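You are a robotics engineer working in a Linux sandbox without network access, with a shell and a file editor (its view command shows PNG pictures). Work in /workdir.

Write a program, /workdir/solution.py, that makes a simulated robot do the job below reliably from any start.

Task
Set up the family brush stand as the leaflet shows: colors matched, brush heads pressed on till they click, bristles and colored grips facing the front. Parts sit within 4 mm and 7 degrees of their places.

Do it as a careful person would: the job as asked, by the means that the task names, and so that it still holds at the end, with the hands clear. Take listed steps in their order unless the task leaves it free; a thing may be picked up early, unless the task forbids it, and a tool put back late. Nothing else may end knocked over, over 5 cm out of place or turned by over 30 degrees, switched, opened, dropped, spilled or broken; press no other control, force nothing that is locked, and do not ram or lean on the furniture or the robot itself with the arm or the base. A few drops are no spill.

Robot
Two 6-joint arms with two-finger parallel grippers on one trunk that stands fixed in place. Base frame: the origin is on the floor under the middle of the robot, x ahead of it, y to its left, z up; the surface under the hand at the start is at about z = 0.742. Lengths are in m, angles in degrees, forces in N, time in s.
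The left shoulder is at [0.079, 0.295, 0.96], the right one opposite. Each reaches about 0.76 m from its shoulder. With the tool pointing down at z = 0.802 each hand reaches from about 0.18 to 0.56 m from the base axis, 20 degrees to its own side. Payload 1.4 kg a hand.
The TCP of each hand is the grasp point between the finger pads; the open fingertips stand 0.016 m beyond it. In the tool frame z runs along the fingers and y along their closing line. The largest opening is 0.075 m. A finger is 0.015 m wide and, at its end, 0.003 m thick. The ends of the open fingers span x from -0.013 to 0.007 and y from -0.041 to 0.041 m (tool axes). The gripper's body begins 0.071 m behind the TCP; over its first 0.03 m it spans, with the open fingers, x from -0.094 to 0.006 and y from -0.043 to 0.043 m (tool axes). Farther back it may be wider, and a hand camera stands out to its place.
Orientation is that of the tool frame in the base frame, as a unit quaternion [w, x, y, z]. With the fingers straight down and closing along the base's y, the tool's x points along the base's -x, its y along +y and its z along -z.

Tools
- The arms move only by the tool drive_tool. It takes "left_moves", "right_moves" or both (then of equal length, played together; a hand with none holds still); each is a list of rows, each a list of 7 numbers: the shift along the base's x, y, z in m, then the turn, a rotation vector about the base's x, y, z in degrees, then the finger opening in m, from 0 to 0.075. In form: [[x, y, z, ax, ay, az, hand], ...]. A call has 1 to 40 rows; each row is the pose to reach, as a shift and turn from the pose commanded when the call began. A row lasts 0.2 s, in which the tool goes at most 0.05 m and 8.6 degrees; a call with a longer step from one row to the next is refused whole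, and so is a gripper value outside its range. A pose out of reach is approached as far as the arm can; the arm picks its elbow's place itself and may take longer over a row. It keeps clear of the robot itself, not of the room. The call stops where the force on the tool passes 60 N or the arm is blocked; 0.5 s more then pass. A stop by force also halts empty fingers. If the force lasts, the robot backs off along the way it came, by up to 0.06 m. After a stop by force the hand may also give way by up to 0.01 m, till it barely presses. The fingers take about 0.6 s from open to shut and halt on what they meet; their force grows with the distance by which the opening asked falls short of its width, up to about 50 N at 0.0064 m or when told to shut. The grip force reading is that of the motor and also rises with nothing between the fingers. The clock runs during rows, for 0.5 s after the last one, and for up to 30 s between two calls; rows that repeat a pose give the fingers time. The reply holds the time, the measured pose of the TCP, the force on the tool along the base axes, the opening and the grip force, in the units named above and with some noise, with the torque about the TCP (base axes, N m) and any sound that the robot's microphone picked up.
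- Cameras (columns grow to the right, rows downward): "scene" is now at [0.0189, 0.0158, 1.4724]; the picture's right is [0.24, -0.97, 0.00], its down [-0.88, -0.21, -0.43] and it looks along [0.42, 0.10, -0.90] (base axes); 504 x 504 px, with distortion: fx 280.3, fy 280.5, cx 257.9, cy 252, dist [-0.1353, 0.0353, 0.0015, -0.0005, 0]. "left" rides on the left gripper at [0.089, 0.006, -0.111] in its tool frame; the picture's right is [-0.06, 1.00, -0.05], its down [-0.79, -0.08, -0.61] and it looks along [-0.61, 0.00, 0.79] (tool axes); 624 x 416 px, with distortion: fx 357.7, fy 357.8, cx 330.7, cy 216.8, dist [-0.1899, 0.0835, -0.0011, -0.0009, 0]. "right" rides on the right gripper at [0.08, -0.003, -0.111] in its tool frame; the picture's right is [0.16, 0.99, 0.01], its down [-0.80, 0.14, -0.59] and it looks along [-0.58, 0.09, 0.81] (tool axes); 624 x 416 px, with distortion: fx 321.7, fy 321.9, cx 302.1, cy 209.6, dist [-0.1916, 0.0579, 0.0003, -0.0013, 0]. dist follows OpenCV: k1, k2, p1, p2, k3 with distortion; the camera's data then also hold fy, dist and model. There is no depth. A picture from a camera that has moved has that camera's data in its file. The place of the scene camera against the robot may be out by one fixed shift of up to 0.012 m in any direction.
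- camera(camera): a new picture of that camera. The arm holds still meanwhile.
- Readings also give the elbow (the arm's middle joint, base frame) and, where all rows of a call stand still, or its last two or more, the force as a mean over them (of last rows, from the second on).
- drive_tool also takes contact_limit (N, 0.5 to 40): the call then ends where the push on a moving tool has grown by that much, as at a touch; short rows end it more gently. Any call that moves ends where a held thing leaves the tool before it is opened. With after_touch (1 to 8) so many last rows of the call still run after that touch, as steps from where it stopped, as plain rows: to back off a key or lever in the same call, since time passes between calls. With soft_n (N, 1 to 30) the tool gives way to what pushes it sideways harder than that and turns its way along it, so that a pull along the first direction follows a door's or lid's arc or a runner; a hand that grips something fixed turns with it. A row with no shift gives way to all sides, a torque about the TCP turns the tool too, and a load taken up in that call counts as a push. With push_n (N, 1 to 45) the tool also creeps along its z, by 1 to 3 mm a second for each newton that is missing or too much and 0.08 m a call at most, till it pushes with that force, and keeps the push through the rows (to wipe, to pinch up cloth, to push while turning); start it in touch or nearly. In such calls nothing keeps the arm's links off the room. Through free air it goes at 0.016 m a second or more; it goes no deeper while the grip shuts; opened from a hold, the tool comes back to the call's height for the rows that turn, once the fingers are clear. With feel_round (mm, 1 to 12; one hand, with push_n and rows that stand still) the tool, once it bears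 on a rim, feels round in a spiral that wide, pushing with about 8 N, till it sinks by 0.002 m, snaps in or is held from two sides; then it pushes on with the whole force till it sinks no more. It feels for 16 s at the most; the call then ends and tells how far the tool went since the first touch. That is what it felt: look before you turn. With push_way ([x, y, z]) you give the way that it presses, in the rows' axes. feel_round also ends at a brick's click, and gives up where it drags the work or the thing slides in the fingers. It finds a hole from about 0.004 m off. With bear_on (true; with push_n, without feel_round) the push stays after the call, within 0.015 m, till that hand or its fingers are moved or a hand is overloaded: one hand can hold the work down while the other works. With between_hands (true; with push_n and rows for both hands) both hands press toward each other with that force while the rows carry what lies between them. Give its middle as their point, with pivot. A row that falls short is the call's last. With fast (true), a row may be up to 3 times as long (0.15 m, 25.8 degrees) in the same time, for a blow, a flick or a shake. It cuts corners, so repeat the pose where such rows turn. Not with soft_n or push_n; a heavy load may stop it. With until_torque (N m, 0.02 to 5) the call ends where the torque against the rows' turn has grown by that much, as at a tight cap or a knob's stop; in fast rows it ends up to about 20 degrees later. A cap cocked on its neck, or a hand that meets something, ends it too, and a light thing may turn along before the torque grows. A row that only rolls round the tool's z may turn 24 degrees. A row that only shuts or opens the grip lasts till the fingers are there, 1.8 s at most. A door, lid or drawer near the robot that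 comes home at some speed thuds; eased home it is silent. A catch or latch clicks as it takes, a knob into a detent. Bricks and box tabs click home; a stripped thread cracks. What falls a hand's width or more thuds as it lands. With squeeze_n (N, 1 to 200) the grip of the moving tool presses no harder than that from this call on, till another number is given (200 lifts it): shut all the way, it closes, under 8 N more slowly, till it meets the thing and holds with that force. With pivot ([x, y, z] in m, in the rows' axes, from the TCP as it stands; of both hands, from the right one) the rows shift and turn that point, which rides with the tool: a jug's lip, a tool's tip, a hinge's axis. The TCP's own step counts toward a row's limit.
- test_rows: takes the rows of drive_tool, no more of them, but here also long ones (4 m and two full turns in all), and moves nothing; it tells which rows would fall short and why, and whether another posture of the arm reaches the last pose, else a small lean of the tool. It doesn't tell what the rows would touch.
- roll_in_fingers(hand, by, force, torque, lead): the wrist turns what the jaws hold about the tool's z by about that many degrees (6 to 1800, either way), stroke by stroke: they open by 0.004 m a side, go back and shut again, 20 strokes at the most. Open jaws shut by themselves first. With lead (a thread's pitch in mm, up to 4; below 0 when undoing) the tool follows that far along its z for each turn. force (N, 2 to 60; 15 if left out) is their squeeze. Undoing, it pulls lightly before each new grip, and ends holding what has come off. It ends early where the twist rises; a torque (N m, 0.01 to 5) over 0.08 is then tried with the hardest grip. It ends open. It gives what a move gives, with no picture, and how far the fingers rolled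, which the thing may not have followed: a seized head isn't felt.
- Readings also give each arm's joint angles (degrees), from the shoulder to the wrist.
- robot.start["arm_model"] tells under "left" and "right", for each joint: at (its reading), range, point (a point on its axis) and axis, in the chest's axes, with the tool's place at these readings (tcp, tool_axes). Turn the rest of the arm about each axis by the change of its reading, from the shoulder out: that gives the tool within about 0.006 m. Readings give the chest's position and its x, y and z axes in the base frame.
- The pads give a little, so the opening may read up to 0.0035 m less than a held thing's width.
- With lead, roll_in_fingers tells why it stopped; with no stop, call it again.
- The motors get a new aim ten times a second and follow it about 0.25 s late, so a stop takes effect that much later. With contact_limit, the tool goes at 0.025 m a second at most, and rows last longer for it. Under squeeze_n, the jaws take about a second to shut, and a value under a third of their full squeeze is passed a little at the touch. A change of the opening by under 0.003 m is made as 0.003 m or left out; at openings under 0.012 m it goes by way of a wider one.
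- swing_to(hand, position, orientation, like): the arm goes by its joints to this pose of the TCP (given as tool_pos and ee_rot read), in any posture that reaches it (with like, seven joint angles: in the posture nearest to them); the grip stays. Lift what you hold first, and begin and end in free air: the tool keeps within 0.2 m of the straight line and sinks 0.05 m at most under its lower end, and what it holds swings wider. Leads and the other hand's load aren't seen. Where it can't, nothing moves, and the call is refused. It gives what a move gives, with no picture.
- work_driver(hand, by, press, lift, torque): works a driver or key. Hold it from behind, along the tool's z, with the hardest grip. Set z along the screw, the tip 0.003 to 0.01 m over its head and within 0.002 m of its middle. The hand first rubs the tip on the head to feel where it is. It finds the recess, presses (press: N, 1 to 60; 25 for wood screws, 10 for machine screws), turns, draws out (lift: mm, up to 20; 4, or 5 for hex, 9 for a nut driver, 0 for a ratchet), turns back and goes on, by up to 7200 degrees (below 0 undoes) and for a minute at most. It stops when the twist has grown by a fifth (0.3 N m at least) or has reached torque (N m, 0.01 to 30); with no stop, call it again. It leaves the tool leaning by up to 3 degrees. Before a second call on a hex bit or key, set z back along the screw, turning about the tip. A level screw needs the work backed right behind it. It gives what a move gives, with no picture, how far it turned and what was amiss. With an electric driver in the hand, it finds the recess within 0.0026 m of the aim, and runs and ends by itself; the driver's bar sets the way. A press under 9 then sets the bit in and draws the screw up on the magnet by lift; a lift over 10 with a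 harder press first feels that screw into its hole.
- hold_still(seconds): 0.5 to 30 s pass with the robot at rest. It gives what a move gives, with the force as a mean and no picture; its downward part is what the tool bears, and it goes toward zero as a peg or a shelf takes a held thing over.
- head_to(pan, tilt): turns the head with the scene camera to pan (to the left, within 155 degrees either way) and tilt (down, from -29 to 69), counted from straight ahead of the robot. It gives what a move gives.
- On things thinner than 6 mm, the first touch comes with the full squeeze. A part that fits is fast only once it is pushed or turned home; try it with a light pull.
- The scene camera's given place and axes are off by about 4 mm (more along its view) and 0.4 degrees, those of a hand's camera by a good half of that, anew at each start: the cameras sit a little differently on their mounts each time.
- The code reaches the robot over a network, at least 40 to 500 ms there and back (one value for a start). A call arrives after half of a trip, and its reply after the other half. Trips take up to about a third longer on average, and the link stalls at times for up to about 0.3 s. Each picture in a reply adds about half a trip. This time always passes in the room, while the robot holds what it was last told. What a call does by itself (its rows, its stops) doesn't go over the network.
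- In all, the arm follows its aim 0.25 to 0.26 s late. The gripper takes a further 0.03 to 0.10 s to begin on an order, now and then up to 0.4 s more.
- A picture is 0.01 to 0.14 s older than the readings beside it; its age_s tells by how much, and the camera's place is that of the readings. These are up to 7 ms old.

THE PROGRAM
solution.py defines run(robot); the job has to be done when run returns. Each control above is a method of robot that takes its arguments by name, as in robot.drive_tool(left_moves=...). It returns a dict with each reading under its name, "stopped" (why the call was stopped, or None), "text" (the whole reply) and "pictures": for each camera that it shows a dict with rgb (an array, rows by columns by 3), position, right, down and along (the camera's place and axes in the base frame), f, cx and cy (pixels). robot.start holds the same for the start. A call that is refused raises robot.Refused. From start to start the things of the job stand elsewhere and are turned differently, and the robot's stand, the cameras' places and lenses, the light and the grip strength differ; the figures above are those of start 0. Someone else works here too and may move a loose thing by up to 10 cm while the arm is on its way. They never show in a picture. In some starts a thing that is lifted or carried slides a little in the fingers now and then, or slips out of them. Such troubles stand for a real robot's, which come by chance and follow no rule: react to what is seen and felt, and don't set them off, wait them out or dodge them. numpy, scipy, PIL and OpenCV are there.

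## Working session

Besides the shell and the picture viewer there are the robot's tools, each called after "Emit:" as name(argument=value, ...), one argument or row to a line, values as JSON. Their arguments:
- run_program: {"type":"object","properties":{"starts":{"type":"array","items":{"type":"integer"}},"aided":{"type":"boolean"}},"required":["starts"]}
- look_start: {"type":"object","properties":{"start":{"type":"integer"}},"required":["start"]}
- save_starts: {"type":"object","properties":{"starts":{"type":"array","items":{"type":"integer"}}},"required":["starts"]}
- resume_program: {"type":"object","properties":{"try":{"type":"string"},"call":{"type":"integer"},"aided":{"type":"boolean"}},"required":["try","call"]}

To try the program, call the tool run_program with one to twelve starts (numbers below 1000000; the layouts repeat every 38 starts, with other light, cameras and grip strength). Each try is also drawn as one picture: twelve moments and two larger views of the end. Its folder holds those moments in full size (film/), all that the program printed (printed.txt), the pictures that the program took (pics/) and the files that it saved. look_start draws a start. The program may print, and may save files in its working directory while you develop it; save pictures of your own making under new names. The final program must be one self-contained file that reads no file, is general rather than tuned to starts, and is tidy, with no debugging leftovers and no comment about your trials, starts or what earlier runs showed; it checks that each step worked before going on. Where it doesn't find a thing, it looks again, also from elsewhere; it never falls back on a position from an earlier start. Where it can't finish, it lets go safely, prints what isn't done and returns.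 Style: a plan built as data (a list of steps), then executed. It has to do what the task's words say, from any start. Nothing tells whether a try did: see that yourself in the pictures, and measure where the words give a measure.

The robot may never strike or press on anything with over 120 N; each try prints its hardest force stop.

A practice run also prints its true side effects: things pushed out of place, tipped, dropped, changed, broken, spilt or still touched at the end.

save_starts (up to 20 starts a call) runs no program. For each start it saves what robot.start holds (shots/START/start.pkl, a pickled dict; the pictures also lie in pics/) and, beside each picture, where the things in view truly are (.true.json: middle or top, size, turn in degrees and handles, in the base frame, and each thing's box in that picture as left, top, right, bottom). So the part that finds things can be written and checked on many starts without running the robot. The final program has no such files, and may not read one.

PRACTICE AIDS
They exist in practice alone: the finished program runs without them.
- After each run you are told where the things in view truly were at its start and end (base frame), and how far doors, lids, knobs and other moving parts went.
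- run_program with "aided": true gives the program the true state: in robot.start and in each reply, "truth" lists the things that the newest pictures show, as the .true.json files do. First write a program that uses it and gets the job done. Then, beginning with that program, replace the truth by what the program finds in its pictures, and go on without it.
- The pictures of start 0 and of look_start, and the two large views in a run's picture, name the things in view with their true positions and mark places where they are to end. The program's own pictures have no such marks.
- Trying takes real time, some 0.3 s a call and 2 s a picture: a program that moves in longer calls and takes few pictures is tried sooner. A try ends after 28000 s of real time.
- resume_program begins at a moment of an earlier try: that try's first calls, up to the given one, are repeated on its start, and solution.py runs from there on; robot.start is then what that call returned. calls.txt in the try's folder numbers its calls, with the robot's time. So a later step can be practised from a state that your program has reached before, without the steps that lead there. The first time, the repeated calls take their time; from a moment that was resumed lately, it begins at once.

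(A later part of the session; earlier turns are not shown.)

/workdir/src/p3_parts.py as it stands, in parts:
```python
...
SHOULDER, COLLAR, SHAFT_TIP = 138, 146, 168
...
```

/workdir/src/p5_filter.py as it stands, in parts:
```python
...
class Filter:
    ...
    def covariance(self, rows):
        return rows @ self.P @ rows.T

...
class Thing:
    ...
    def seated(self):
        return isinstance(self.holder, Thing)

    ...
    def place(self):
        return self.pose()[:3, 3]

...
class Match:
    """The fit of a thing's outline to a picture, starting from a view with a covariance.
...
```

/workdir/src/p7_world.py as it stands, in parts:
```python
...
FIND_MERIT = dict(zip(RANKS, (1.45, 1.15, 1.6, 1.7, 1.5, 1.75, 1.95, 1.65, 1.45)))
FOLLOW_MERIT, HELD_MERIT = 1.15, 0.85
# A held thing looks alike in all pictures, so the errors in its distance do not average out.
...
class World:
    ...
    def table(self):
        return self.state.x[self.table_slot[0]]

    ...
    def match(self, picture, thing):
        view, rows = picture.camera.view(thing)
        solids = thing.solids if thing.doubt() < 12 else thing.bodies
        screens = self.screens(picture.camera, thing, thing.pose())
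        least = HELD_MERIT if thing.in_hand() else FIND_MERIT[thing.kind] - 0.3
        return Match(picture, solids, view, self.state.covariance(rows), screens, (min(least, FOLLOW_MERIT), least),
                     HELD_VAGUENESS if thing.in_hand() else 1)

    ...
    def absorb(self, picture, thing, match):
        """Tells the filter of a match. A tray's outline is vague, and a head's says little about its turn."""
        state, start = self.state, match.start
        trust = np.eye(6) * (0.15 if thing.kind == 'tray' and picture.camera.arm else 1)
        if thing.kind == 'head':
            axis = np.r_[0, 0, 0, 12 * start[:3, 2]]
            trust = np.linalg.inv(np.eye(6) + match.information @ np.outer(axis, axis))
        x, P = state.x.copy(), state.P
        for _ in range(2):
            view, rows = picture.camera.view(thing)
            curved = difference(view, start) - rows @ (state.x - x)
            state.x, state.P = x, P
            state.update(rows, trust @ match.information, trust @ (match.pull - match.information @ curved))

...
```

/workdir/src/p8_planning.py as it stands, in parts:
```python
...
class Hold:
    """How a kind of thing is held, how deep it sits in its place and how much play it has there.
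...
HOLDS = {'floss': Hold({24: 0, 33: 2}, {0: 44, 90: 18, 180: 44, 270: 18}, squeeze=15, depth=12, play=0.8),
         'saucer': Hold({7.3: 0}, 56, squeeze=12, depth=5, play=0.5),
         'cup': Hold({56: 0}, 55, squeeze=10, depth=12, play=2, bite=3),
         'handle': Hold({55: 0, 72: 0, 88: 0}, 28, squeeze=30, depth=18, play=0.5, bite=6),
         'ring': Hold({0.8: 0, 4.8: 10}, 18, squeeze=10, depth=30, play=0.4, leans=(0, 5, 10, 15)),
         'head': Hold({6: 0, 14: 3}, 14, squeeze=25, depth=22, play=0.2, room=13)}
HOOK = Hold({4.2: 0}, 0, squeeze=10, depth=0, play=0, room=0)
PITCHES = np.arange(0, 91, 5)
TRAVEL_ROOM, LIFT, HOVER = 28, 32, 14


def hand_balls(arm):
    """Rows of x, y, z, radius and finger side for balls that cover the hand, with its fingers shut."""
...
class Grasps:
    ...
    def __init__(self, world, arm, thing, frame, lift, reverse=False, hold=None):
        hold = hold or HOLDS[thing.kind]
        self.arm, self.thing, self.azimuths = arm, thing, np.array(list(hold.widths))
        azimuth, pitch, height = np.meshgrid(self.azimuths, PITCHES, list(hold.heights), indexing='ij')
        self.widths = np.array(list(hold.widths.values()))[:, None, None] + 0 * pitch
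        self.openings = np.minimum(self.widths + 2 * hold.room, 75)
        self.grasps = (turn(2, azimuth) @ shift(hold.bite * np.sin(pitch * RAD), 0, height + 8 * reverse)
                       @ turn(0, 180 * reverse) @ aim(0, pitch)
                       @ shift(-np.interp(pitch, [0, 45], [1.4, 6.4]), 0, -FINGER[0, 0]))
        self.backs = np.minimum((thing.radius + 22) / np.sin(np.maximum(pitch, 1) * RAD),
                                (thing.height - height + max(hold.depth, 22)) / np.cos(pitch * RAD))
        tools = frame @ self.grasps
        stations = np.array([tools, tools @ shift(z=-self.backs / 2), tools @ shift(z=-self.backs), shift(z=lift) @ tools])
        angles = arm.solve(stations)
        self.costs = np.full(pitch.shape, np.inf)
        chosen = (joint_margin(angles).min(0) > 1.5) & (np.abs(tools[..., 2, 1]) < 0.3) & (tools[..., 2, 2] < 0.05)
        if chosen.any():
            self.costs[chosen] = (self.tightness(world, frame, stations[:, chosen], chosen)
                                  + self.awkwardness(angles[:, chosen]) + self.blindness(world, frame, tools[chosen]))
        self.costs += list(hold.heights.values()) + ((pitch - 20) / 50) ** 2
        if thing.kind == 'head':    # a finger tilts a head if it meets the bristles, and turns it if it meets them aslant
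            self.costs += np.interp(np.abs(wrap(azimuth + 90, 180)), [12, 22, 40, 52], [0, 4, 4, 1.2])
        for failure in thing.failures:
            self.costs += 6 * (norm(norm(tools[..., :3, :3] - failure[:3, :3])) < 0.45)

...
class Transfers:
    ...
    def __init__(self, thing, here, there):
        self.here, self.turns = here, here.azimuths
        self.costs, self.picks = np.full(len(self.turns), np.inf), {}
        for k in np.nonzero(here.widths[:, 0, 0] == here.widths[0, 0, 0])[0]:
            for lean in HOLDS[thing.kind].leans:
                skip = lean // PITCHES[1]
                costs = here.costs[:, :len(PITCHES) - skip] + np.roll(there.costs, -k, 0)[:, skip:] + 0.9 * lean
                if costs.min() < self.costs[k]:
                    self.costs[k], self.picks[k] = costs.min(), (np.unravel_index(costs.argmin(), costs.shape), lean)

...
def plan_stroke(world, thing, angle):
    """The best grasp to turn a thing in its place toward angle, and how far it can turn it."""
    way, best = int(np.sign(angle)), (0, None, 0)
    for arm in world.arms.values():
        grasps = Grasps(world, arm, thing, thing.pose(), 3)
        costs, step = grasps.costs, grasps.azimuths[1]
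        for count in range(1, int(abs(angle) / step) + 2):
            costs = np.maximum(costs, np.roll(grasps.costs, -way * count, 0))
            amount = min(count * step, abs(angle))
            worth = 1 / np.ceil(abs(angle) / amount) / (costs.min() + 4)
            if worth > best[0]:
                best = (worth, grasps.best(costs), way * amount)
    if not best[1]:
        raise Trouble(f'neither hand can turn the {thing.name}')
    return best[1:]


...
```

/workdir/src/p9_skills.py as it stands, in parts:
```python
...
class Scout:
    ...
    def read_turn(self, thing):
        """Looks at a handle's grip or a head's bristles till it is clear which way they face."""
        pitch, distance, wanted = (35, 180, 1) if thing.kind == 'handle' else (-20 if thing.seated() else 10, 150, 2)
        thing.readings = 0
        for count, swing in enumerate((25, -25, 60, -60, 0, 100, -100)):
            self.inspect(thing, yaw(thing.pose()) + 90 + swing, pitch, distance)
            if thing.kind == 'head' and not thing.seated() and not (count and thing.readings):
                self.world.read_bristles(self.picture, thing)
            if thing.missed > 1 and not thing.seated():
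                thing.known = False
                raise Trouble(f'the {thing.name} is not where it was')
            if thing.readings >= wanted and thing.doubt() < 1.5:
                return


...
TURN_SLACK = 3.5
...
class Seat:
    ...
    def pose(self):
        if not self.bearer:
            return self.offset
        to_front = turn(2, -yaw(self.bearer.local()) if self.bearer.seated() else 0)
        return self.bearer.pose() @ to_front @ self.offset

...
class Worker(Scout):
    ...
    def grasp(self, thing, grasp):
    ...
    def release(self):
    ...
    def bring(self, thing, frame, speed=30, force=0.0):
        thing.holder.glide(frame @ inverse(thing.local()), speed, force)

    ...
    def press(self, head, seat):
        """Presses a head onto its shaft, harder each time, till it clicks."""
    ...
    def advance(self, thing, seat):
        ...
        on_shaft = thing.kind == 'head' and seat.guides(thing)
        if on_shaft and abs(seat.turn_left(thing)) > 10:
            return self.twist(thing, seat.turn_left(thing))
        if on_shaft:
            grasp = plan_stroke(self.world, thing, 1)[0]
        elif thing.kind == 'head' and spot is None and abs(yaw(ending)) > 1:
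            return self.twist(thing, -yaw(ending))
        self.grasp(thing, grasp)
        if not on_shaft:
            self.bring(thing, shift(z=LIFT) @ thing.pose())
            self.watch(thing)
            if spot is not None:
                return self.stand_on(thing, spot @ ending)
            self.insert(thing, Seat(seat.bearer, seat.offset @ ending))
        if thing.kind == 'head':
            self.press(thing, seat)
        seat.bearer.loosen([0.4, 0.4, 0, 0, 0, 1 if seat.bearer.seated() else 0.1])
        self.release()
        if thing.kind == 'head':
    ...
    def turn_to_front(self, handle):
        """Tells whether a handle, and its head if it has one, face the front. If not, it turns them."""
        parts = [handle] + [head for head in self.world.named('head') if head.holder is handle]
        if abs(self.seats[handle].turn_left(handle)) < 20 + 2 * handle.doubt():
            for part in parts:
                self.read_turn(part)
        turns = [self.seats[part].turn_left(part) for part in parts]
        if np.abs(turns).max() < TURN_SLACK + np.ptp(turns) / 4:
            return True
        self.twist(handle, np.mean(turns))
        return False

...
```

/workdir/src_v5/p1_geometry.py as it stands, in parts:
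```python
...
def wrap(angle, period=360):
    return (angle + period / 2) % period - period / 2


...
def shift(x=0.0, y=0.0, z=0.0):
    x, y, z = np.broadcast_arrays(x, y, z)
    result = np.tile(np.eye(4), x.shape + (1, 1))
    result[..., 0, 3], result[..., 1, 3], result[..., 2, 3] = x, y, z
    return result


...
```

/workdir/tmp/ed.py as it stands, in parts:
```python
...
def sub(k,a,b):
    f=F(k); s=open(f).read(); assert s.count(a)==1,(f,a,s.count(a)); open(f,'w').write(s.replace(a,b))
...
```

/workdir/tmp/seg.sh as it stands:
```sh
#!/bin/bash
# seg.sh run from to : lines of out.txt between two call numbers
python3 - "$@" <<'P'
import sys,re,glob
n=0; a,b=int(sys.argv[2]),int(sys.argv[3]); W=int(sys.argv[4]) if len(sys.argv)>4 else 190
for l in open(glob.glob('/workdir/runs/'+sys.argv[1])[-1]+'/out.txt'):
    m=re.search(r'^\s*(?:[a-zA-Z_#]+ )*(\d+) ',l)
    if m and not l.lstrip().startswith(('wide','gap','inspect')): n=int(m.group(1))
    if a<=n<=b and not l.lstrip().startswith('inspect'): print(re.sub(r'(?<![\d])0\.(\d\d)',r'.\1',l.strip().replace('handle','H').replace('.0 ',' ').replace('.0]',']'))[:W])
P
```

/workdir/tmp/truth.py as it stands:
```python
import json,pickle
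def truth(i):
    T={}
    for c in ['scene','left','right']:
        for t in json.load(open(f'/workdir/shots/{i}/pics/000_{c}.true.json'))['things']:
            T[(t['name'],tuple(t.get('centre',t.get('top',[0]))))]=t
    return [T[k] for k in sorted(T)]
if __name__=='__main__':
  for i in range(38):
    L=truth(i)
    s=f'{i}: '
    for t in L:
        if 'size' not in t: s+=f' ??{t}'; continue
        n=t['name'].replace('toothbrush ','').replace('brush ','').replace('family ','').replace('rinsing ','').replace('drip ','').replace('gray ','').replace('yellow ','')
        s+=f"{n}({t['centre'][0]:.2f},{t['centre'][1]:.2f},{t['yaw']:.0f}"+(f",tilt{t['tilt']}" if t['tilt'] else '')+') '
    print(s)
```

```bash
cd /workdir && rm -rf src_v6 && cp -r src src_v6 && cd tmp && cat ed.py && cat > e.py <<'E'
from ed import *
sub('8',"'head': Hold({6: 0, 14: 3}, 14, squeeze=25,","'head': Hold({6: 0, 14: 3}, dict.fromkeys(range(0, 360, 6), 14), squeeze=25,")
sub('8',"PITCHES = np.arange(0, 91, 5)\n","""PITCHES = np.arange(0, 91, 5)
# The cost of a head's grasp by the angle between its bristles and the fingers' faces. The head has ten sides:
# it may roll if it is held by two edges, and a finger turns it if it meets the bristles aslant.
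ROLL_COSTS = {0: 2.5, 6: 2, 12: 0.6, 18: 0, 24: 0.6, 30: 3, 36: 14, 54: 14, 60: 6, 66: 3, 90: 2}
""")
sub('8',"""        if thing.kind == 'head':    # a finger tilts a head if it meets the bristles, and turns it if it meets them aslant
            self.costs += np.interp(np.abs(wrap(azimuth + 90, 180)), [12, 22, 40, 52], [0, 4, 4, 1.2])
""","""        self.rolling = (thing.kind == 'head') * np.interp(np.abs(wrap(azimuth + 90, 180)), *zip(*ROLL_COSTS.items()))
""")
sub('8',"""            for lean in HOLDS[thing.kind].leans:
                skip = lean // PITCHES[1]
                costs = here.costs[:, :len(PITCHES) - skip] + np.roll(there.costs, -k, 0)[:, skip:] + 0.9 * lean
""","""            arrival = np.roll(there.costs + there.rolling, -k, 0)
            for lean in HOLDS[thing.kind].leans:
                skip = lean // PITCHES[1]
                costs = here.costs[:, :len(PITCHES) - skip] + arrival[:, skip:] + 0.9 * lean
""")
sub('8',"""            worth = 1 / np.ceil(abs(angle) / amount) / (costs.min() + 4)
            if worth > best[0]:
                best = (worth, grasps.best(costs), way * amount)
""","""            worth = 1 / np.ceil(abs(angle) / amount) / ((costs + grasps.rolling).min() + 4)
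            if worth > best[0]:
                best = (worth, grasps.best(costs + grasps.rolling), way * amount)
""")
sub('9',"""        pitch, distance, wanted = (35, 180, 1) if thing.kind == 'handle' else (-20 if thing.seated() else 10, 150, 2)
""","""        raised = thing.place()[2] > self.world.table() + SHOULDER
        pitch, distance, wanted = (35, 180, 1) if thing.kind == 'handle' else (-20 if raised else 10, 150, 2)
""")
sub('9',"""        if not on_shaft:
            self.bring(thing, shift(z=LIFT) @ thing.pose())
""","""        gap = grasp.arm.gap
        if not on_shaft:
            self.bring(thing, shift(z=LIFT) @ thing.pose())
""")
sub('9',"""        if thing.kind == 'head':
            self.press(thing, seat)
""","""        if thing.kind == 'head' and abs(grasp.arm.gap - gap) > 0.15:    # it has rolled; its turn has to be read anew
            return self.release()
        if thing.kind == 'head':
            self.press(thing, seat)
""")
sub('9',"if np.abs(turns).max() < TURN_SLACK + np.ptp(turns) / 4:","if abs(np.mean(turns)) < max(TURN_SLACK - np.ptp(turns) / 4, 0.6):")
E
python3 e.py; cd ..; tmp/seg.sh '038_*t17' 64 100 200
```

```text
import glob
def F(k): return glob.glob(f'/workdir/src/p{k}_*.py')[0] if not str(k).endswith('.py') else '/workdir/'+k
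def sub(k,a,b):
    f=F(k); s=open(f).read(); assert s.count(a)==1,(f,a,s.count(a)); open(f,'w').write(s.replace(a,b))
def between(k,a,b,new):
    f=F(k); s=open(f).read(); assert s.count(a)==1,(f,a,s.count(a)); i=s.index(a); j=s.index(b,i+1) if b else len(s); open(f,'w').write(s[:i]+new+s[j:])
66 l stand(797,.69,1.18,1) floss(103,.96,1.29,1) [-5.4 0.6 6.6 -0.3] [-6 0.1 5.8 -0.3] est[-0.7 0.8 0.8 -0.7 -0.1 0] true[-1.3 0.3 0 180] tilt 0,0
DONE 66 124s floss est[-0.4 0.1 0 -0 0 0] true[-1.3 0.3 0 180] tilt 0,0
grasp 66 saucer left pitch 50 z 22 q [56.1 64.9 65.3 -2.3 86.5 -4.5] doubt 9.4
69 l bluering!(47,.49,.45,0) saucer(302,.46,.76,2) [-4.6 -1.4 5.4 0]
71 l greenring!(38,.45,.69,1) saucer!(348,.41,.77,2) [-4.6 -1.4 5.4 0]
TROUBLE 71 the saucer is not where it was ['work_on', 'advance', 'grasp', 'grasp', 'reach', 'reach', 'confirm']
75 l greenring!(35,.46,.64,0) saucer(279,.50,.79,1) [-4.6 -1.4 5.4 0]
grasp 75 saucer left pitch 50 z 22 q [60.2 66.5 61.6 2 105.7 12.8] doubt 9.0
77 l saucer!(304,.40,.77,1) [-4.6 -1.5 5.4 0]
TROUBLE 77 the saucer is not where it was ['work_on', 'advance', 'grasp', 'grasp', 'reach', 'reach', 'confirm']
80 l saucer(254,.59,1.02,5) [-4.7 -1.4 5.4 0]
grasp 80 saucer left pitch 50 z 22 q [60.1 66.3 61.9 1.8 105.4 12.6] doubt 8.9
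83 l greenring!(37,.38,.78,1) saucer(303,.43,.80,0) [-4.7 -1.4 5.4 0]
85 l bluering!(38,.42,.55,0) greenring!(37,.41,.66,1) saucer(344,.43,.79,2) [-4.8 -1.5 5.4 0]
87 l head!(86,.48,.65,3) saucer!(379,.39,.79,4) [-4.8 -1.5 5.4 0]
94 l saucer(299,.48,.91,2) [-5.2 -2 5.8 0]
gap 54.7 in hand [-0 0.6 0.2 -1.2 -0.5 -2]
96 l head!(54,.57,.55,1) saucer(297,.68,1.38,1) [-5.4 -1.5 6.5 0]
insert 96 saucer ending -150,0
TROUBLE 96 the place is out of reach ['work_on', 'advance', 'insert', 'insert', 'travel', 'go']
stand_on 97 saucer [395 -245 750.9]
99 l saucer(298,.67,1.17,0) [-5.9 -1 6.7 0] [-6.1 -0.1 5.9 -0.4] est[-218.5 -326.7 10.8 0.3 0 23.8] true[-218.5 -326.4 9 -119] tilt 1,0
```

```bash
cd /workdir/tmp && python3 zoom.py 4 330 038_start17:71:saucer 038_start17:77:saucer 038_start17:80:saucer 038_start17:87:saucer && echo done; cd ..; tmp/seg.sh '038_*t17' 100 150 170; cat src/p4_pictures.py
```

```text
done
101 l saucer(297,.63,1.16,1) [-7.3 -0.8 6.5 0] [-6.1 -0.2 5.9 -0.4] est[-217.9 -332.4 -8.3 -0.4 -0 22.7] true[-216.5 -332.4 -10 -120] tilt 0,0
104 l saucer(293,.74,.95,10) [-6.5 -0.9 6.9 0] [-6.1 -0.2 5.9 -0.4] est[-217.2 -328.3 -18.5 0.7 0.2 25.3] true[-216.5 -328.4 -20 -119] tilt 0,0
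106 l saucer(294,.76,.97,6) [-6.7 -1.5 6.7 0] [-6.1 -0.2 5.9 -0.4] est[-217.4 -328.9 -18.7 0.7 0.2 27.4] true[-216.5 -328.4 -20 -119] tilt 0,0
110 l greenring!(36,.33,.73,1) saucer(307,.56,.92,10) [-8.3 0.2 7.1 0] [-6 -0.4 5.9 -0.4] est[-218.9 -327.1 -18.2 -0.6 -0.1 27.5] true[-216.5 -328.4 -20 -119] tilt 0,0
grasp 110 saucer left pitch 50 z 22 q [54.5 65.4 63.8 1.3 70.5 -17.9] doubt 7.4
112 l greenring!(37,.41,.55,0) saucer(305,.46,.89,5) [-6.2 -3.2 5.5 0]
114 l saucer(347,.52,1.08,3) [-6.2 -3.3 5.5 0]
116 l bluering!(52,.37,1.20,3) saucer(376,.68,1.01,7) [-6.1 -3.6 5.5 0]
124 l saucer(303,.68,1.15,2) [-5.1 -3 5.5 0]
gap 55.2 in hand [-0 -0.5 0.1 1.1 0.8 2.4]
126 l saucer(302,.71,1.16,1) [-5.7 -3.7 5.9 0]
insert 126 saucer ending -120,0
128 l stand(540,.76,1.17,1) saucer(307,.57,1.02,0) [-4.9 -2.7 5.7 0] [-5.8 -1.1 5.9 -0.6] est[-1.9 5 17.8 0.4 0.3 0.4] true[-2.5 5.6 17 -149] tilt 1,0
130 l stand(459,.73,1.08,1) saucer(303,.75,1.05,15) [-5.2 -2.5 6.3 0] [-5.8 -1.1 5.9 -0.6] est[1.8 0.2 8.9 0.5 0.2 -1.9] true[1.5 0.6 8 -149] tilt 1,0
132 l stand(476,.75,1.06,1) saucer(304,.80,1.06,7) [-5 -2.5 6.1 0] [-5.7 -1.1 5.9 -0.6] est[-0.2 0.3 8.7 0.6 1.3 0.9] true[-0.5 0.6 7 -149] tilt 1,0
134 l stand(445,.68,1.06,1) saucer(239,.69,1.07,9) [-5.6 -2.7 6.1 0] [-5.7 -1.1 5.9 -0.6] est[-0.7 -1 0.7 -0.5 0.2 -0.1] true[-0.5 -0.4 0 -149] tilt 0,0
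138 l stand(492,.77,1.04,2) saucer(250,.53,.86,1) [-5.7 -2.6 6.2 0] [-5.4 -0.9 5.9 -0.5] est[-0.9 -1.2 0.8 0.4 -1.1 -0.2] true[-0.5 -0.4 0 -149] tilt 0,0
DONE 138 233s saucer est[-0.7 -0.3 0.1 0.1 -0 -120.2] true[-0.5 -0.4 0 91] tilt 0,0
grasp 138 cup left pitch 40 z 71 q [-3.4 10.2 142.7 -14.8 89.5 -2.6] doubt 2.7
141 l cup(214,.52,1.12,1) [-4.6 0.1 6.1 0]
143 l cup(255,.51,1.06,5) [-4.6 0.2 6 0]
145 l cup(286,.53,.96,4) [-4.6 0.2 6 0]
148 l cup(221,.62,1.07,1) [-4.2 -0 6.2 0]
gap 53.3 in hand [-0.3 -1 0.6 1.3 -0.6 -0.1]
wide stand 1.97,2->2.28 [-5.9 -1.6 6.7 -0.2 1.3 0.4]
150 l cup(221,.66,1.07,1) [-5 0.5 6.9 0]
insert 150 cup ending -120,0

# ---------------------------------------------------------------- pictures

# Hue, its leeway and the least saturation of each colour.
HUES = {'pink': (334, 31, 0.17), 'blue': (222, 22, 0.26), 'green': (110, 36, 0.3), 'yellow': (46, 14, 0.5),
        'orange': (27, 14, 0.55), 'teal': (170, 65, 0.05)}


def ramp(value, edge, width):
    return np.clip((value - edge) / width + 0.5, 0, 1)


def sample(image, pixels):
    flat = np.nan_to_num(pixels).astype(np.float32).reshape(-1, 2)
    padded = np.resize(flat, (len(flat) // 1000 + 1, 1000, 2))
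    values = cv2.remap(image, padded, None, cv2.INTER_LINEAR)
    return values.reshape(padded.shape[0] * 1000, -1)[:len(flat)].reshape(pixels.shape[:-1] + image.shape[2:])


class Picture:
    """One picture, with its lens and the maps that the outlines are matched against."""

    def __init__(self, data, camera):
        self.camera, self.rgb = camera, np.asarray(data['rgb'], np.float32)
        self.focal, self.centre = np.array([data['f'], data['fy']]), np.array([data['cx'], data['cy']])
        self.distortion = np.array(data['dist'], float)
        self.size = np.array(self.rgb.shape[1::-1])
        u, _, v = np.linalg.svd(np.array([data['right'], data['down'], data['along']]).T)
        self.given = pose(np.array(data['position']) * 1000, u @ v)
        self.smooth = cv2.GaussianBlur(self.rgb, (0, 0), 0.6)
        self.linear = cv2.GaussianBlur((self.rgb / 255) ** 2.2, (0, 0), 0.6)
        self.blocked = np.zeros(self.rgb.shape[:2], np.float32)
        self.hsv = hue, saturation, value = np.moveaxis(cv2.cvtColor(self.smooth / 255, cv2.COLOR_RGB2HSV), 2, 0)
        wooden = (hue > 10) & (hue < 68) & (value > 0.5) & (saturation > 0.22) & (saturation < 0.62)
        self.wood = np.percentile(np.append(saturation[wooden], 0.4), 65)
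        self.cast = np.percentile(np.append(saturation[(hue > 190) & (hue < 240) & (saturation < 0.42)], [0] * 9000), 75)
        self.maps = {}

    def project(self, points):
        """Pixels of points that are given in the camera's frame."""
        depth = np.maximum(points[..., 2], 1)
        x, y = np.clip(points[..., 0] / depth, -1.6, 1.6), np.clip(points[..., 1] / depth, -1.6, 1.6)
        k1, k2, p1, p2, k3 = self.distortion
        r = x * x + y * y
        gain = np.maximum(1 + r * (k1 + r * (k2 + r * k3)), 0.7)
        return np.stack([x * gain + 2 * p1 * x * y + p2 * (r + 2 * x * x),
                         y * gain + 2 * p2 * x * y + p1 * (r + 2 * y * y)], -1) * self.focal + self.centre

    def shows(self, pixels):
        return ((pixels > 4) & (pixels < self.size - 5)).all(-1) & (sample(self.blocked, pixels) < 0.5)

    def paint(self, colour, blur=0):
        """How much each pixel looks like the colour, from 0 to 1."""
        if (colour, blur) not in self.maps:
            self.maps[colour, blur] = cv2.GaussianBlur(self.paint(colour), (0, 0), blur) if blur else (
                self.classify(colour) * (1 - self.blocked)).astype(np.float32)
        return self.maps[colour, blur]

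    def classify(self, colour):
        if '+' in colour:
            return np.maximum(*map(self.paint, colour.split('+')))
        hue, saturation, value = self.hsv
        if colour == 'dark':
            return ramp(-value, -0.45, 0.2)
        if colour == 'white':
            return ramp(-saturation, 0.08 - self.wood, 0.12) * ramp(value, 0.5, 0.2) * (1 - self.paint('teal'))
        if colour == 'grey':
            return ramp(-saturation, -0.22, 0.1) * ramp(-value, -0.75, 0.2) * (1 - self.paint('teal'))
        rival = {'yellow': self.wood, 'orange': self.wood, 'blue': max(self.cast, 0.25)}.get(colour, -1)
        return self.tinted(colour, rival + 0.08) * (ramp(-value, -0.75, 0.1) if colour == 'teal' else 1)

    def tinted(self, colour, least=0.0):
        """Where the picture has the colour's hue, with at least that saturation."""
        (hue, saturation, value), (middle, leeway, usual) = self.hsv, HUES[colour]
        return (ramp(-np.abs(wrap(hue - middle)), -leeway, leeway / 2) * ramp(saturation, max(least, usual), 0.1)
                * ramp(value, 0.12, 0.08)).astype(np.float32)

    def grain(self, blur):
        """Direction and clearness of the edges, as cosine and sine of twice their angle."""
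        if ('grain', blur) not in self.maps:
            if blur:
                result = cv2.GaussianBlur(self.grain(0), (0, 0), blur) * (1 + blur / 3)
            else:
                gx, gy = (cv2.Sobel(self.smooth, -1, *order) / 8 for order in ((1, 0), (0, 1)))
                xx, xy, yy = (gx * gx).sum(2), (gx * gy).sum(2), (gy * gy).sum(2)
                result = np.dstack([xx - yy, 2 * xy]) * ((1 - self.blocked) / (xx + yy + 120))[..., None]
            self.maps['grain', blur] = result
        return self.maps['grain', blur]

    def across(self, image, pixels, normals, offsets):
        """Contrast along short lines that cross an outline."""
        lines = pixels[:, None] + offsets[:, None] * normals[:, None]
        sideways = normals[:, None, ::-1] * [1, -1]
        values = sum(sample(image, lines + k * sideways) for k in (-1, 0, 1)) / 3
        return norm(values[:, 3:] - values[:, :-3]) / 1.5

    def edges(self, pixels, normals, reach):
        """How far along its normal the nearest clear edge lies from each pixel, and whether there is one."""
        rows, offsets = np.arange(len(pixels)), np.arange(-reach - 1.25, reach + 1.26, 0.5)
        contrast, middles = self.across(self.smooth, pixels, normals, offsets), offsets[1:-4] + 0.75
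        inner = contrast[:, 1:-1]
        peaks = (inner >= contrast[:, :-2]) & (inner > contrast[:, 2:]) & (inner > 3.5)
        best = (peaks * np.sqrt(inner) * np.exp(-0.8 * (middles / reach) ** 2)).argmax(1)
        found = middles[best]
        fine = self.across(self.linear, pixels + found[:, None] * normals, normals, np.arange(-2.25, 2.3, 0.5))
        k = fine[:, 1:-1].argmax(1) + 1
        a, b, c = fine[rows, k - 1], fine[rows, k], fine[rows, k + 1]
        found = found + (k - 3) * 0.5 + np.clip(0.25 * (a - c) / np.minimum(a - 2 * b + c, -1e-9), -0.4, 0.4)
        return found, peaks[rows, best] & self.shows(pixels + found[:, None] * normals)


class Outline:
    """The points of a thing's outline that a picture should show."""

    def __init__(self, picture, solids, view, screens=(), spacing=3.0, cropped=True):
        """view is the thing's pose in the camera's frame; screens are (solid, pose in that frame)."""
        self.picture, eye = picture, inverse(view)[:3, 3]
        step = max(spacing * norm(eye) / picture.focal[0], 0.6)
        parts = [solid.contour(eye, step) for solid in solids]
        rows = np.vstack(parts)
        colours = np.concatenate([[solid.colour or ''] * len(part) for solid, part in zip(solids, parts)])
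        lifted = rows[:, :3] + 0.5 * rows[:, 6:9] + unit(eye - rows[:, :3])
        lifted[:, 2] = np.maximum(lifted[:, 2], np.minimum(rows[:, 2], 30) + 0.5 * (rows[:, 8] < -0.1))
        keep = np.ones(len(rows), bool)
        for solid in solids:
            if isinstance(solid, Solid):
                keep[keep] = ~solid.hides(lifted[keep], eye)
        self.whole = max(keep.sum(), 1)
        if cropped:
            keep &= picture.shows(picture.project(carry(view, rows[:, :3])))
        for solid, frame in screens:
            back = inverse(frame)
            keep[keep] = ~solid.hides(carry(back @ view, lifted[keep]), back[:3, 3])
        self.rows, self.colours = rows[keep], np.where(rows[:, 9] > 0, colours, '')[keep]

    def __len__(self):
        return len(self.rows)

    def lay(self, view):
        """Pixels, outward normals there, and how each point moves along its normal with a twist of view."""
        points, project = carry(view, self.rows[:, :3]), self.picture.project
        pixels = project(points)
        slopes = np.stack([project(points + 0.01 * axis) - pixels for axis in np.eye(3)], -1) / 0.01
        along, outward = (np.einsum('nij,nj->ni', slopes, self.rows[:, k:k + 3] @ view[:3, :3].T) for k in (3, 6))
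        normals = unit(along[:, ::-1] * [1, -1])
        normals *= np.where((normals * outward).sum(1) < 0, -1, 1)[:, None]
        pulls = np.einsum('ni,nij->nj', normals, slopes)
        return pixels, normals, np.c_[pulls, np.cross(points - view[:3, 3], pulls) * RAD]

    def scores(self, view, twists, blur, most=110):
        """How well edges and colours agree with the outline after each of the twists of view."""
        picture, few = self.picture, slice(None, None, len(self) // most + 1)
        normals, colours = self.lay(view)[1][few], self.colours[few]
        arms = self.rows[few, :3] @ view[:3, :3].T
        turned = np.cross(twists[:, None, 3:] * RAD, arms)
        pixels = picture.project(view[:3, 3] + twists[:, None, :3] + arms + turned
                                 + np.cross(twists[:, None, 3:] * RAD, turned) / 2)
        doubled = np.c_[normals[:, 0] ** 2 - normals[:, 1] ** 2, 2 * normals[:, 0] * normals[:, 1]]
        total = (sample(picture.grain(blur), pixels) * doubled).sum((1, 2)) / len(arms)
        tints = set(colours) - {''}
        for colour in tints:
            chosen, paint = colours == colour, picture.paint(colour, blur)
            inward = normals[chosen] * (1.2 + 0.8 * blur)
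            inside, outside = sample(paint, pixels[:, chosen] - inward), sample(paint, pixels[:, chosen] + inward)
            total += (inside - 0.7 * outside).sum(1) / max(chosen.sum(), 8) / len(tints)
        return total

    def search(self, view, covariance):
        """The twist of view that matches best among those that the covariance makes likely."""
        values, vectors = np.linalg.eigh(covariance)
        root = vectors * np.sqrt(np.maximum(values, 0))
        self.spread = spread = np.sqrt(((self.lay(view)[2] @ root) ** 2).sum(1).mean())
        parents, width = np.zeros((1, 6)), 1.3
        while spread * width > 0.9:
            count = int(np.clip(250 * spread * width, 300, 2500))
            tries = parents[RANDOM.integers(len(parents), size=count)] + width * RANDOM.normal(size=(count, 6))
            tries = np.vstack([parents, tries])
            blur = max(k for k in (0, 1, 2, 4) if k <= spread * width / 4)
            merit = self.scores(view, tries @ root.T, blur) - 0.004 * (tries ** 2).sum(1)
            parents, width = tries[np.argsort(-merit)[:8]], width * 0.5
        return root @ parents[0]
```

View /workdir/tmp/a.png

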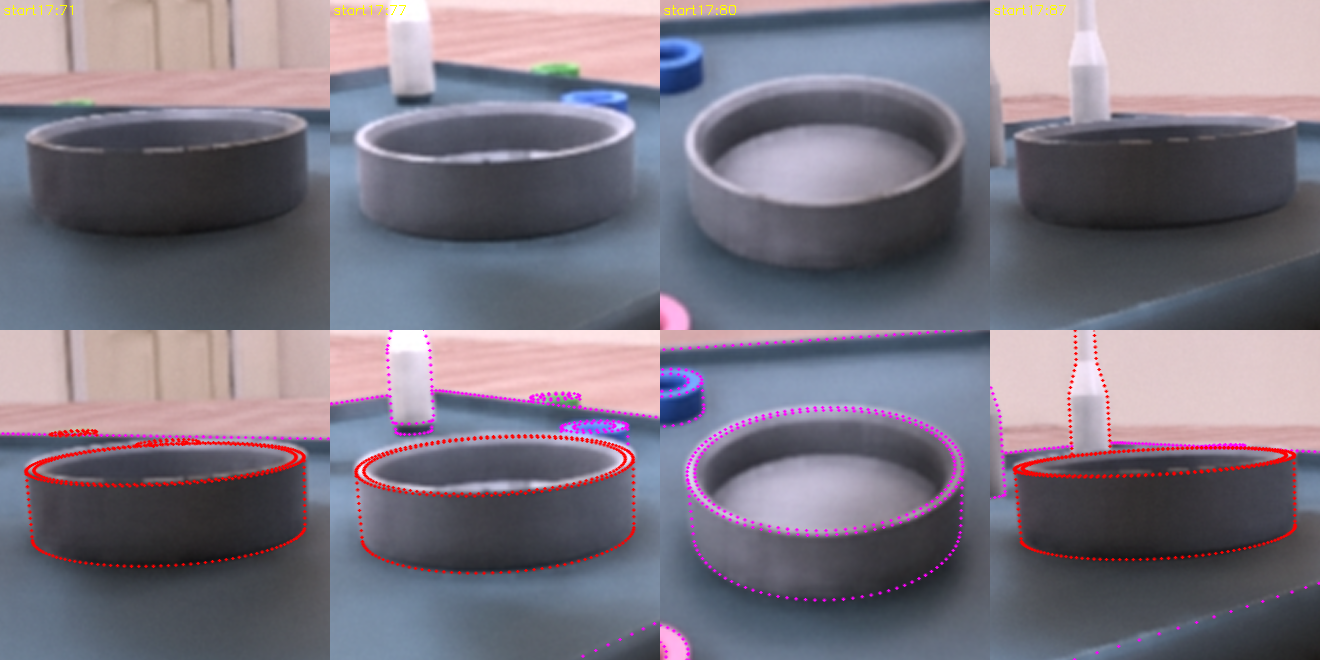

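```bash
cd /workdir/tmp && cat > e.py <<'E'
from ed import *
sub('7',"""        return Match(picture, solids, view, self.state.covariance(rows), screens, (min(least, FOLLOW_MERIT), least),
""","""        follow = min(least, FAINT_MERIT if thing.kind == 'saucer' else FOLLOW_MERIT)
        return Match(picture, solids, view, self.state.covariance(rows), screens, (follow, least),
""")
sub('7',"FOLLOW_MERIT, HELD_MERIT = 1.15, 0.85","FOLLOW_MERIT, FAINT_MERIT, HELD_MERIT = 1.15, 0.95, 0.85")
E
python3 e.py && cd .. && ./mk.sh && echo built; cat src/p5_filter.py | sed -n 1,135p; cat tmp/dry.py | head -40
```

```text
built

# ---------------------------------------------------------------- estimation

class Filter:
    """A Kalman filter over everything that is not known exactly."""

    def __init__(self):
        self.x, self.P = np.zeros(0), np.zeros((0, 0))

    def add(self, sigmas, means=0.0):
        slots = len(self.x) + np.arange(len(sigmas))
        self.x, self.P = np.pad(self.x, (0, len(slots))), np.pad(self.P, (0, len(slots)))
        self.x[slots] = means
        self.loosen(slots, sigmas)
        return slots

    def loosen(self, slots, sigmas):
        self.P[slots, slots] += np.square(sigmas)

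    def fade(self, slots, sigmas, keep=0.0):
        """Keeps only that share of what is known about the slots."""
        self.x[slots] *= keep
        self.P[slots] *= keep
        self.P[:, slots] *= keep
        self.loosen(slots, np.multiply(sigmas, np.sqrt(1 - keep ** 2)))

    def pick(self, slots, weights=None):
        rows = np.zeros((len(slots) if weights is None else len(weights), len(self.x)))
        rows[:, slots] = np.eye(len(slots)) if weights is None else weights
        return rows

    def recast(self, slots, rows):
        """Lets the slots stand for the error of rows @ x from now on."""
        mapping = np.eye(len(self.x))
        mapping[slots] = rows
        self.x[slots], self.P = 0, mapping @ self.P @ mapping.T

    def covariance(self, rows):
        return rows @ self.P @ rows.T

    def update(self, rows, information, pull):
        """Takes in a measurement of rows @ x, given as its information matrix and vector."""
        link = self.P @ rows.T
        gain = link @ np.linalg.inv(np.eye(len(rows)) + information @ rows @ link)
        self.x = self.x + gain @ pull
        self.P = self.P - gain @ information @ link.T
        self.P = (self.P + self.P.T) / 2

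    def tell(self, rows, errors, sigmas):
        weights = 1 / np.square(sigmas)
        self.update(rows, np.diag(weights), weights * errors)


class Thing:
    """A thing of the job. Its pose is kept against its holder: a hand, another thing, or none."""

    def __init__(self, state, kind, colour=None):
        self.state, self.kind, self.colour = state, kind, colour
        self.name, self.slots = ' '.join(filter(None, (colour, kind))), state.add(np.zeros(6))
        self.set_shape(shape(kind, colour))
        self.base, self.holder, self.known, self.seen, self.missed = None, None, False, 0, 0
        self.votes, self.readings, self.failures = np.zeros(len(ROUND)), 0, []

    def set_shape(self, solids):
        self.solids, self.bodies = solids, [solid for solid in solids if isinstance(solid, Solid)]
        corners = np.vstack([carry(solid.at, [solid.low, solid.high]) for solid in self.bodies])
        self.radius, self.height = np.abs(corners[:, :2]).max(), corners[:, 2].max()

    def put(self, frame, sigmas):
        self.base, self.holder, self.known, self.seen, self.missed = frame, None, True, 0, 0
        self.votes, self.readings = 0 * self.votes, 0
        self.state.fade(self.slots, sigmas)

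    def in_hand(self):
        return isinstance(self.holder, Arm)

    def seated(self):
        return isinstance(self.holder, Thing)

    def located(self):
        return self.known and (not self.seated() or self.holder.located())

    def pass_to(self, holder):
        """From now on the thing moves with this holder."""
        frame, rows = self.pose(), self.rows()
        if holder:
            origin = holder.pose()
            rows = both(origin).T @ (rows - lever(frame[:3, 3] - origin[:3, 3]) @ holder.rows())
            frame = inverse(origin) @ frame
        self.state.recast(self.slots, rows)
        if self.in_hand():
            self.holder.held = None
        self.base, self.holder = frame, holder
        if self.in_hand():
            holder.held = self

    def local(self):
        return nudge(self.base, self.state.x[self.slots])

    def pose(self):
        return self.holder.pose() @ self.local() if self.holder else self.local()

    def rows(self):
        """How the pose changes with the filter's state."""
        if not self.holder:
            return self.state.pick(self.slots)
        tool = self.holder.pose()
        return (self.state.pick(self.slots, both(tool))
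                + lever(tool[:3, :3] @ self.local()[:3, 3]) @ self.holder.rows())

    def place(self):
        return self.pose()[:3, 3]

    def middle(self):
        return carry(self.pose(), self.height / 2 * UP)

    def turn_row(self):
        return self.pose()[:3, 2] @ self.rows()[None, 3:]

    def doubt(self):
        """How uncertain the thing's turn about its own axis is."""
        return np.sqrt(self.state.covariance(self.turn_row())[0, 0])

    def loosen(self, sigmas):
        """Allows for a move of that size along and about its holder's axes."""
        self.state.loosen(self.slots, sigmas)

    def let_slide(self, sigmas, drop, swing):
        """Swings the thing between the pads, and allows for a slip of that size and for a drop straight down."""
        moves, down = lever(self.local()[:3, 3] - PADS), self.holder.pose()[2, :3] * [1, 0, 1]
        spread = np.c_[moves * sigmas, np.r_[drop * down, 0, 0, 0]]
        self.state.P[np.ix_(self.slots, self.slots)] += spread @ spread.T
        self.base = nudge(self.base, swing * moves[:, 4])

    def face(self, angle, sigma):
from replay import *
from truth import truth
def build(i):
    w=World(Fake([(0,0,START)])); from_truth(w,truth(i))
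    for tr in w.named('tray'):
        if w.named('handle','head'): w.furnish(tr,min(w.named('handle','head'),key=lambda t:norm(t.place()-tr.place())).kind)
    return w
def blind(g,t):
    b=carry(inverse(g.tool@g.arm.camera.local()),[0,0,-3]); return 'B'*int(-b[1]/b[2]>g.arm.camera.scope+.04)
def put(t,T): t.base=T; t.state.x[t.slots]=0
def job(w,t,seat):
    out=''
    for _ in range(8):
        if seat.holds(t):
            a=seat.turn_left(t)
            if t.kind!='handle' or abs(a)<2: return out
            g,am=plan_stroke(w,t,a); put(t,t.pose()@turn(2,am)); out+='t'; continue
        if t.kind=='ring':
            h,way=plan_draw(w,t)
            if h: put(t,pose(way)@t.pose()); out+=f'h{norm(way):.0f}'
        g,e,s=plan_carry(w,t,seat.pose())
        if t.kind=='head' and s is None and abs(yaw(e))>1:
            g,am=plan_stroke(w,t,-yaw(e)); put(t,t.pose()@turn(2,am)); out+='t'; continue
        room=min(clearance(w,T@g.tool,hand_balls(g.arm),g.opening,t,T[2,3]+5.5) for T in (t.pose(),(seat.pose() if s is None else s)@e))
        put(t,(seat.pose() if s is None else s)@e); out+=g.arm.side[0].upper()+str(round(np.arccos(-g.tool[2,2])/RAD))+(f'({room:.0f})' if room<4 else '')+blind(g,t)
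        if s is None or upright(s): put(t,pose(t.place())@turn(2,yaw(t.pose())))
    return out+'LOOP'
def dry(w):
    out=[]; done=set()
    for _,action,parts in PLAN:
        if action!='assemble': continue
        jobs=[(n,Seat(w.named(b)[0],shift(*p))) for n,b,p in parts if w.named(b)]
        for n,seat in sorted(jobs,key=lambda j:-j[1].pose()[0,3]):
            sp=[t for t in w.named(n) if t not in done]
            if not sp: out.append('-'); continue
            t=min(sp,key=lambda t:norm(t.place()-seat.pose()[:3,3])); done.add(t)
            try: out.append(job(w,t,seat))
            except Trouble as e: out.append('FAIL:'+t.name); put(t,seat.pose())
    return out
if __name__=='__main__':
```

```bash
cd /workdir/tmp && tail -5 dry.py; timeout 550 python3 dry.py 11 21 20 10 4 2>&1 | tail
```

```text
            except Trouble as e: out.append('FAIL:'+t.name); put(t,seat.pose())
    return out
if __name__=='__main__':
  for i in map(int,sys.argv[1:]):
    t0=time.time(); print(i,*dry(build(i)),f'{time.time()-t0:.0f}s',flush=True)
11 L0 R20 L20 L20 L20 L15 L45 R40 R45 R35 R50 R45 16s
21 L20R15 R20 R45 R60 L20t L30 R20 R25 R25 R45 tR35 R45 28s
20 L0 R35 L20 L60 L30 L30 R50 R50 L45 ttL50 tR50 tR45 36s
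10 L50 R25 L20 L60 L35 L30 R45 R45 R40 R45R50 - - 27s
4 L15 R35 L20 L60ttt L55tt L35t R50(4) R50 R50 R25L55 R10L45 tR50 98s
```

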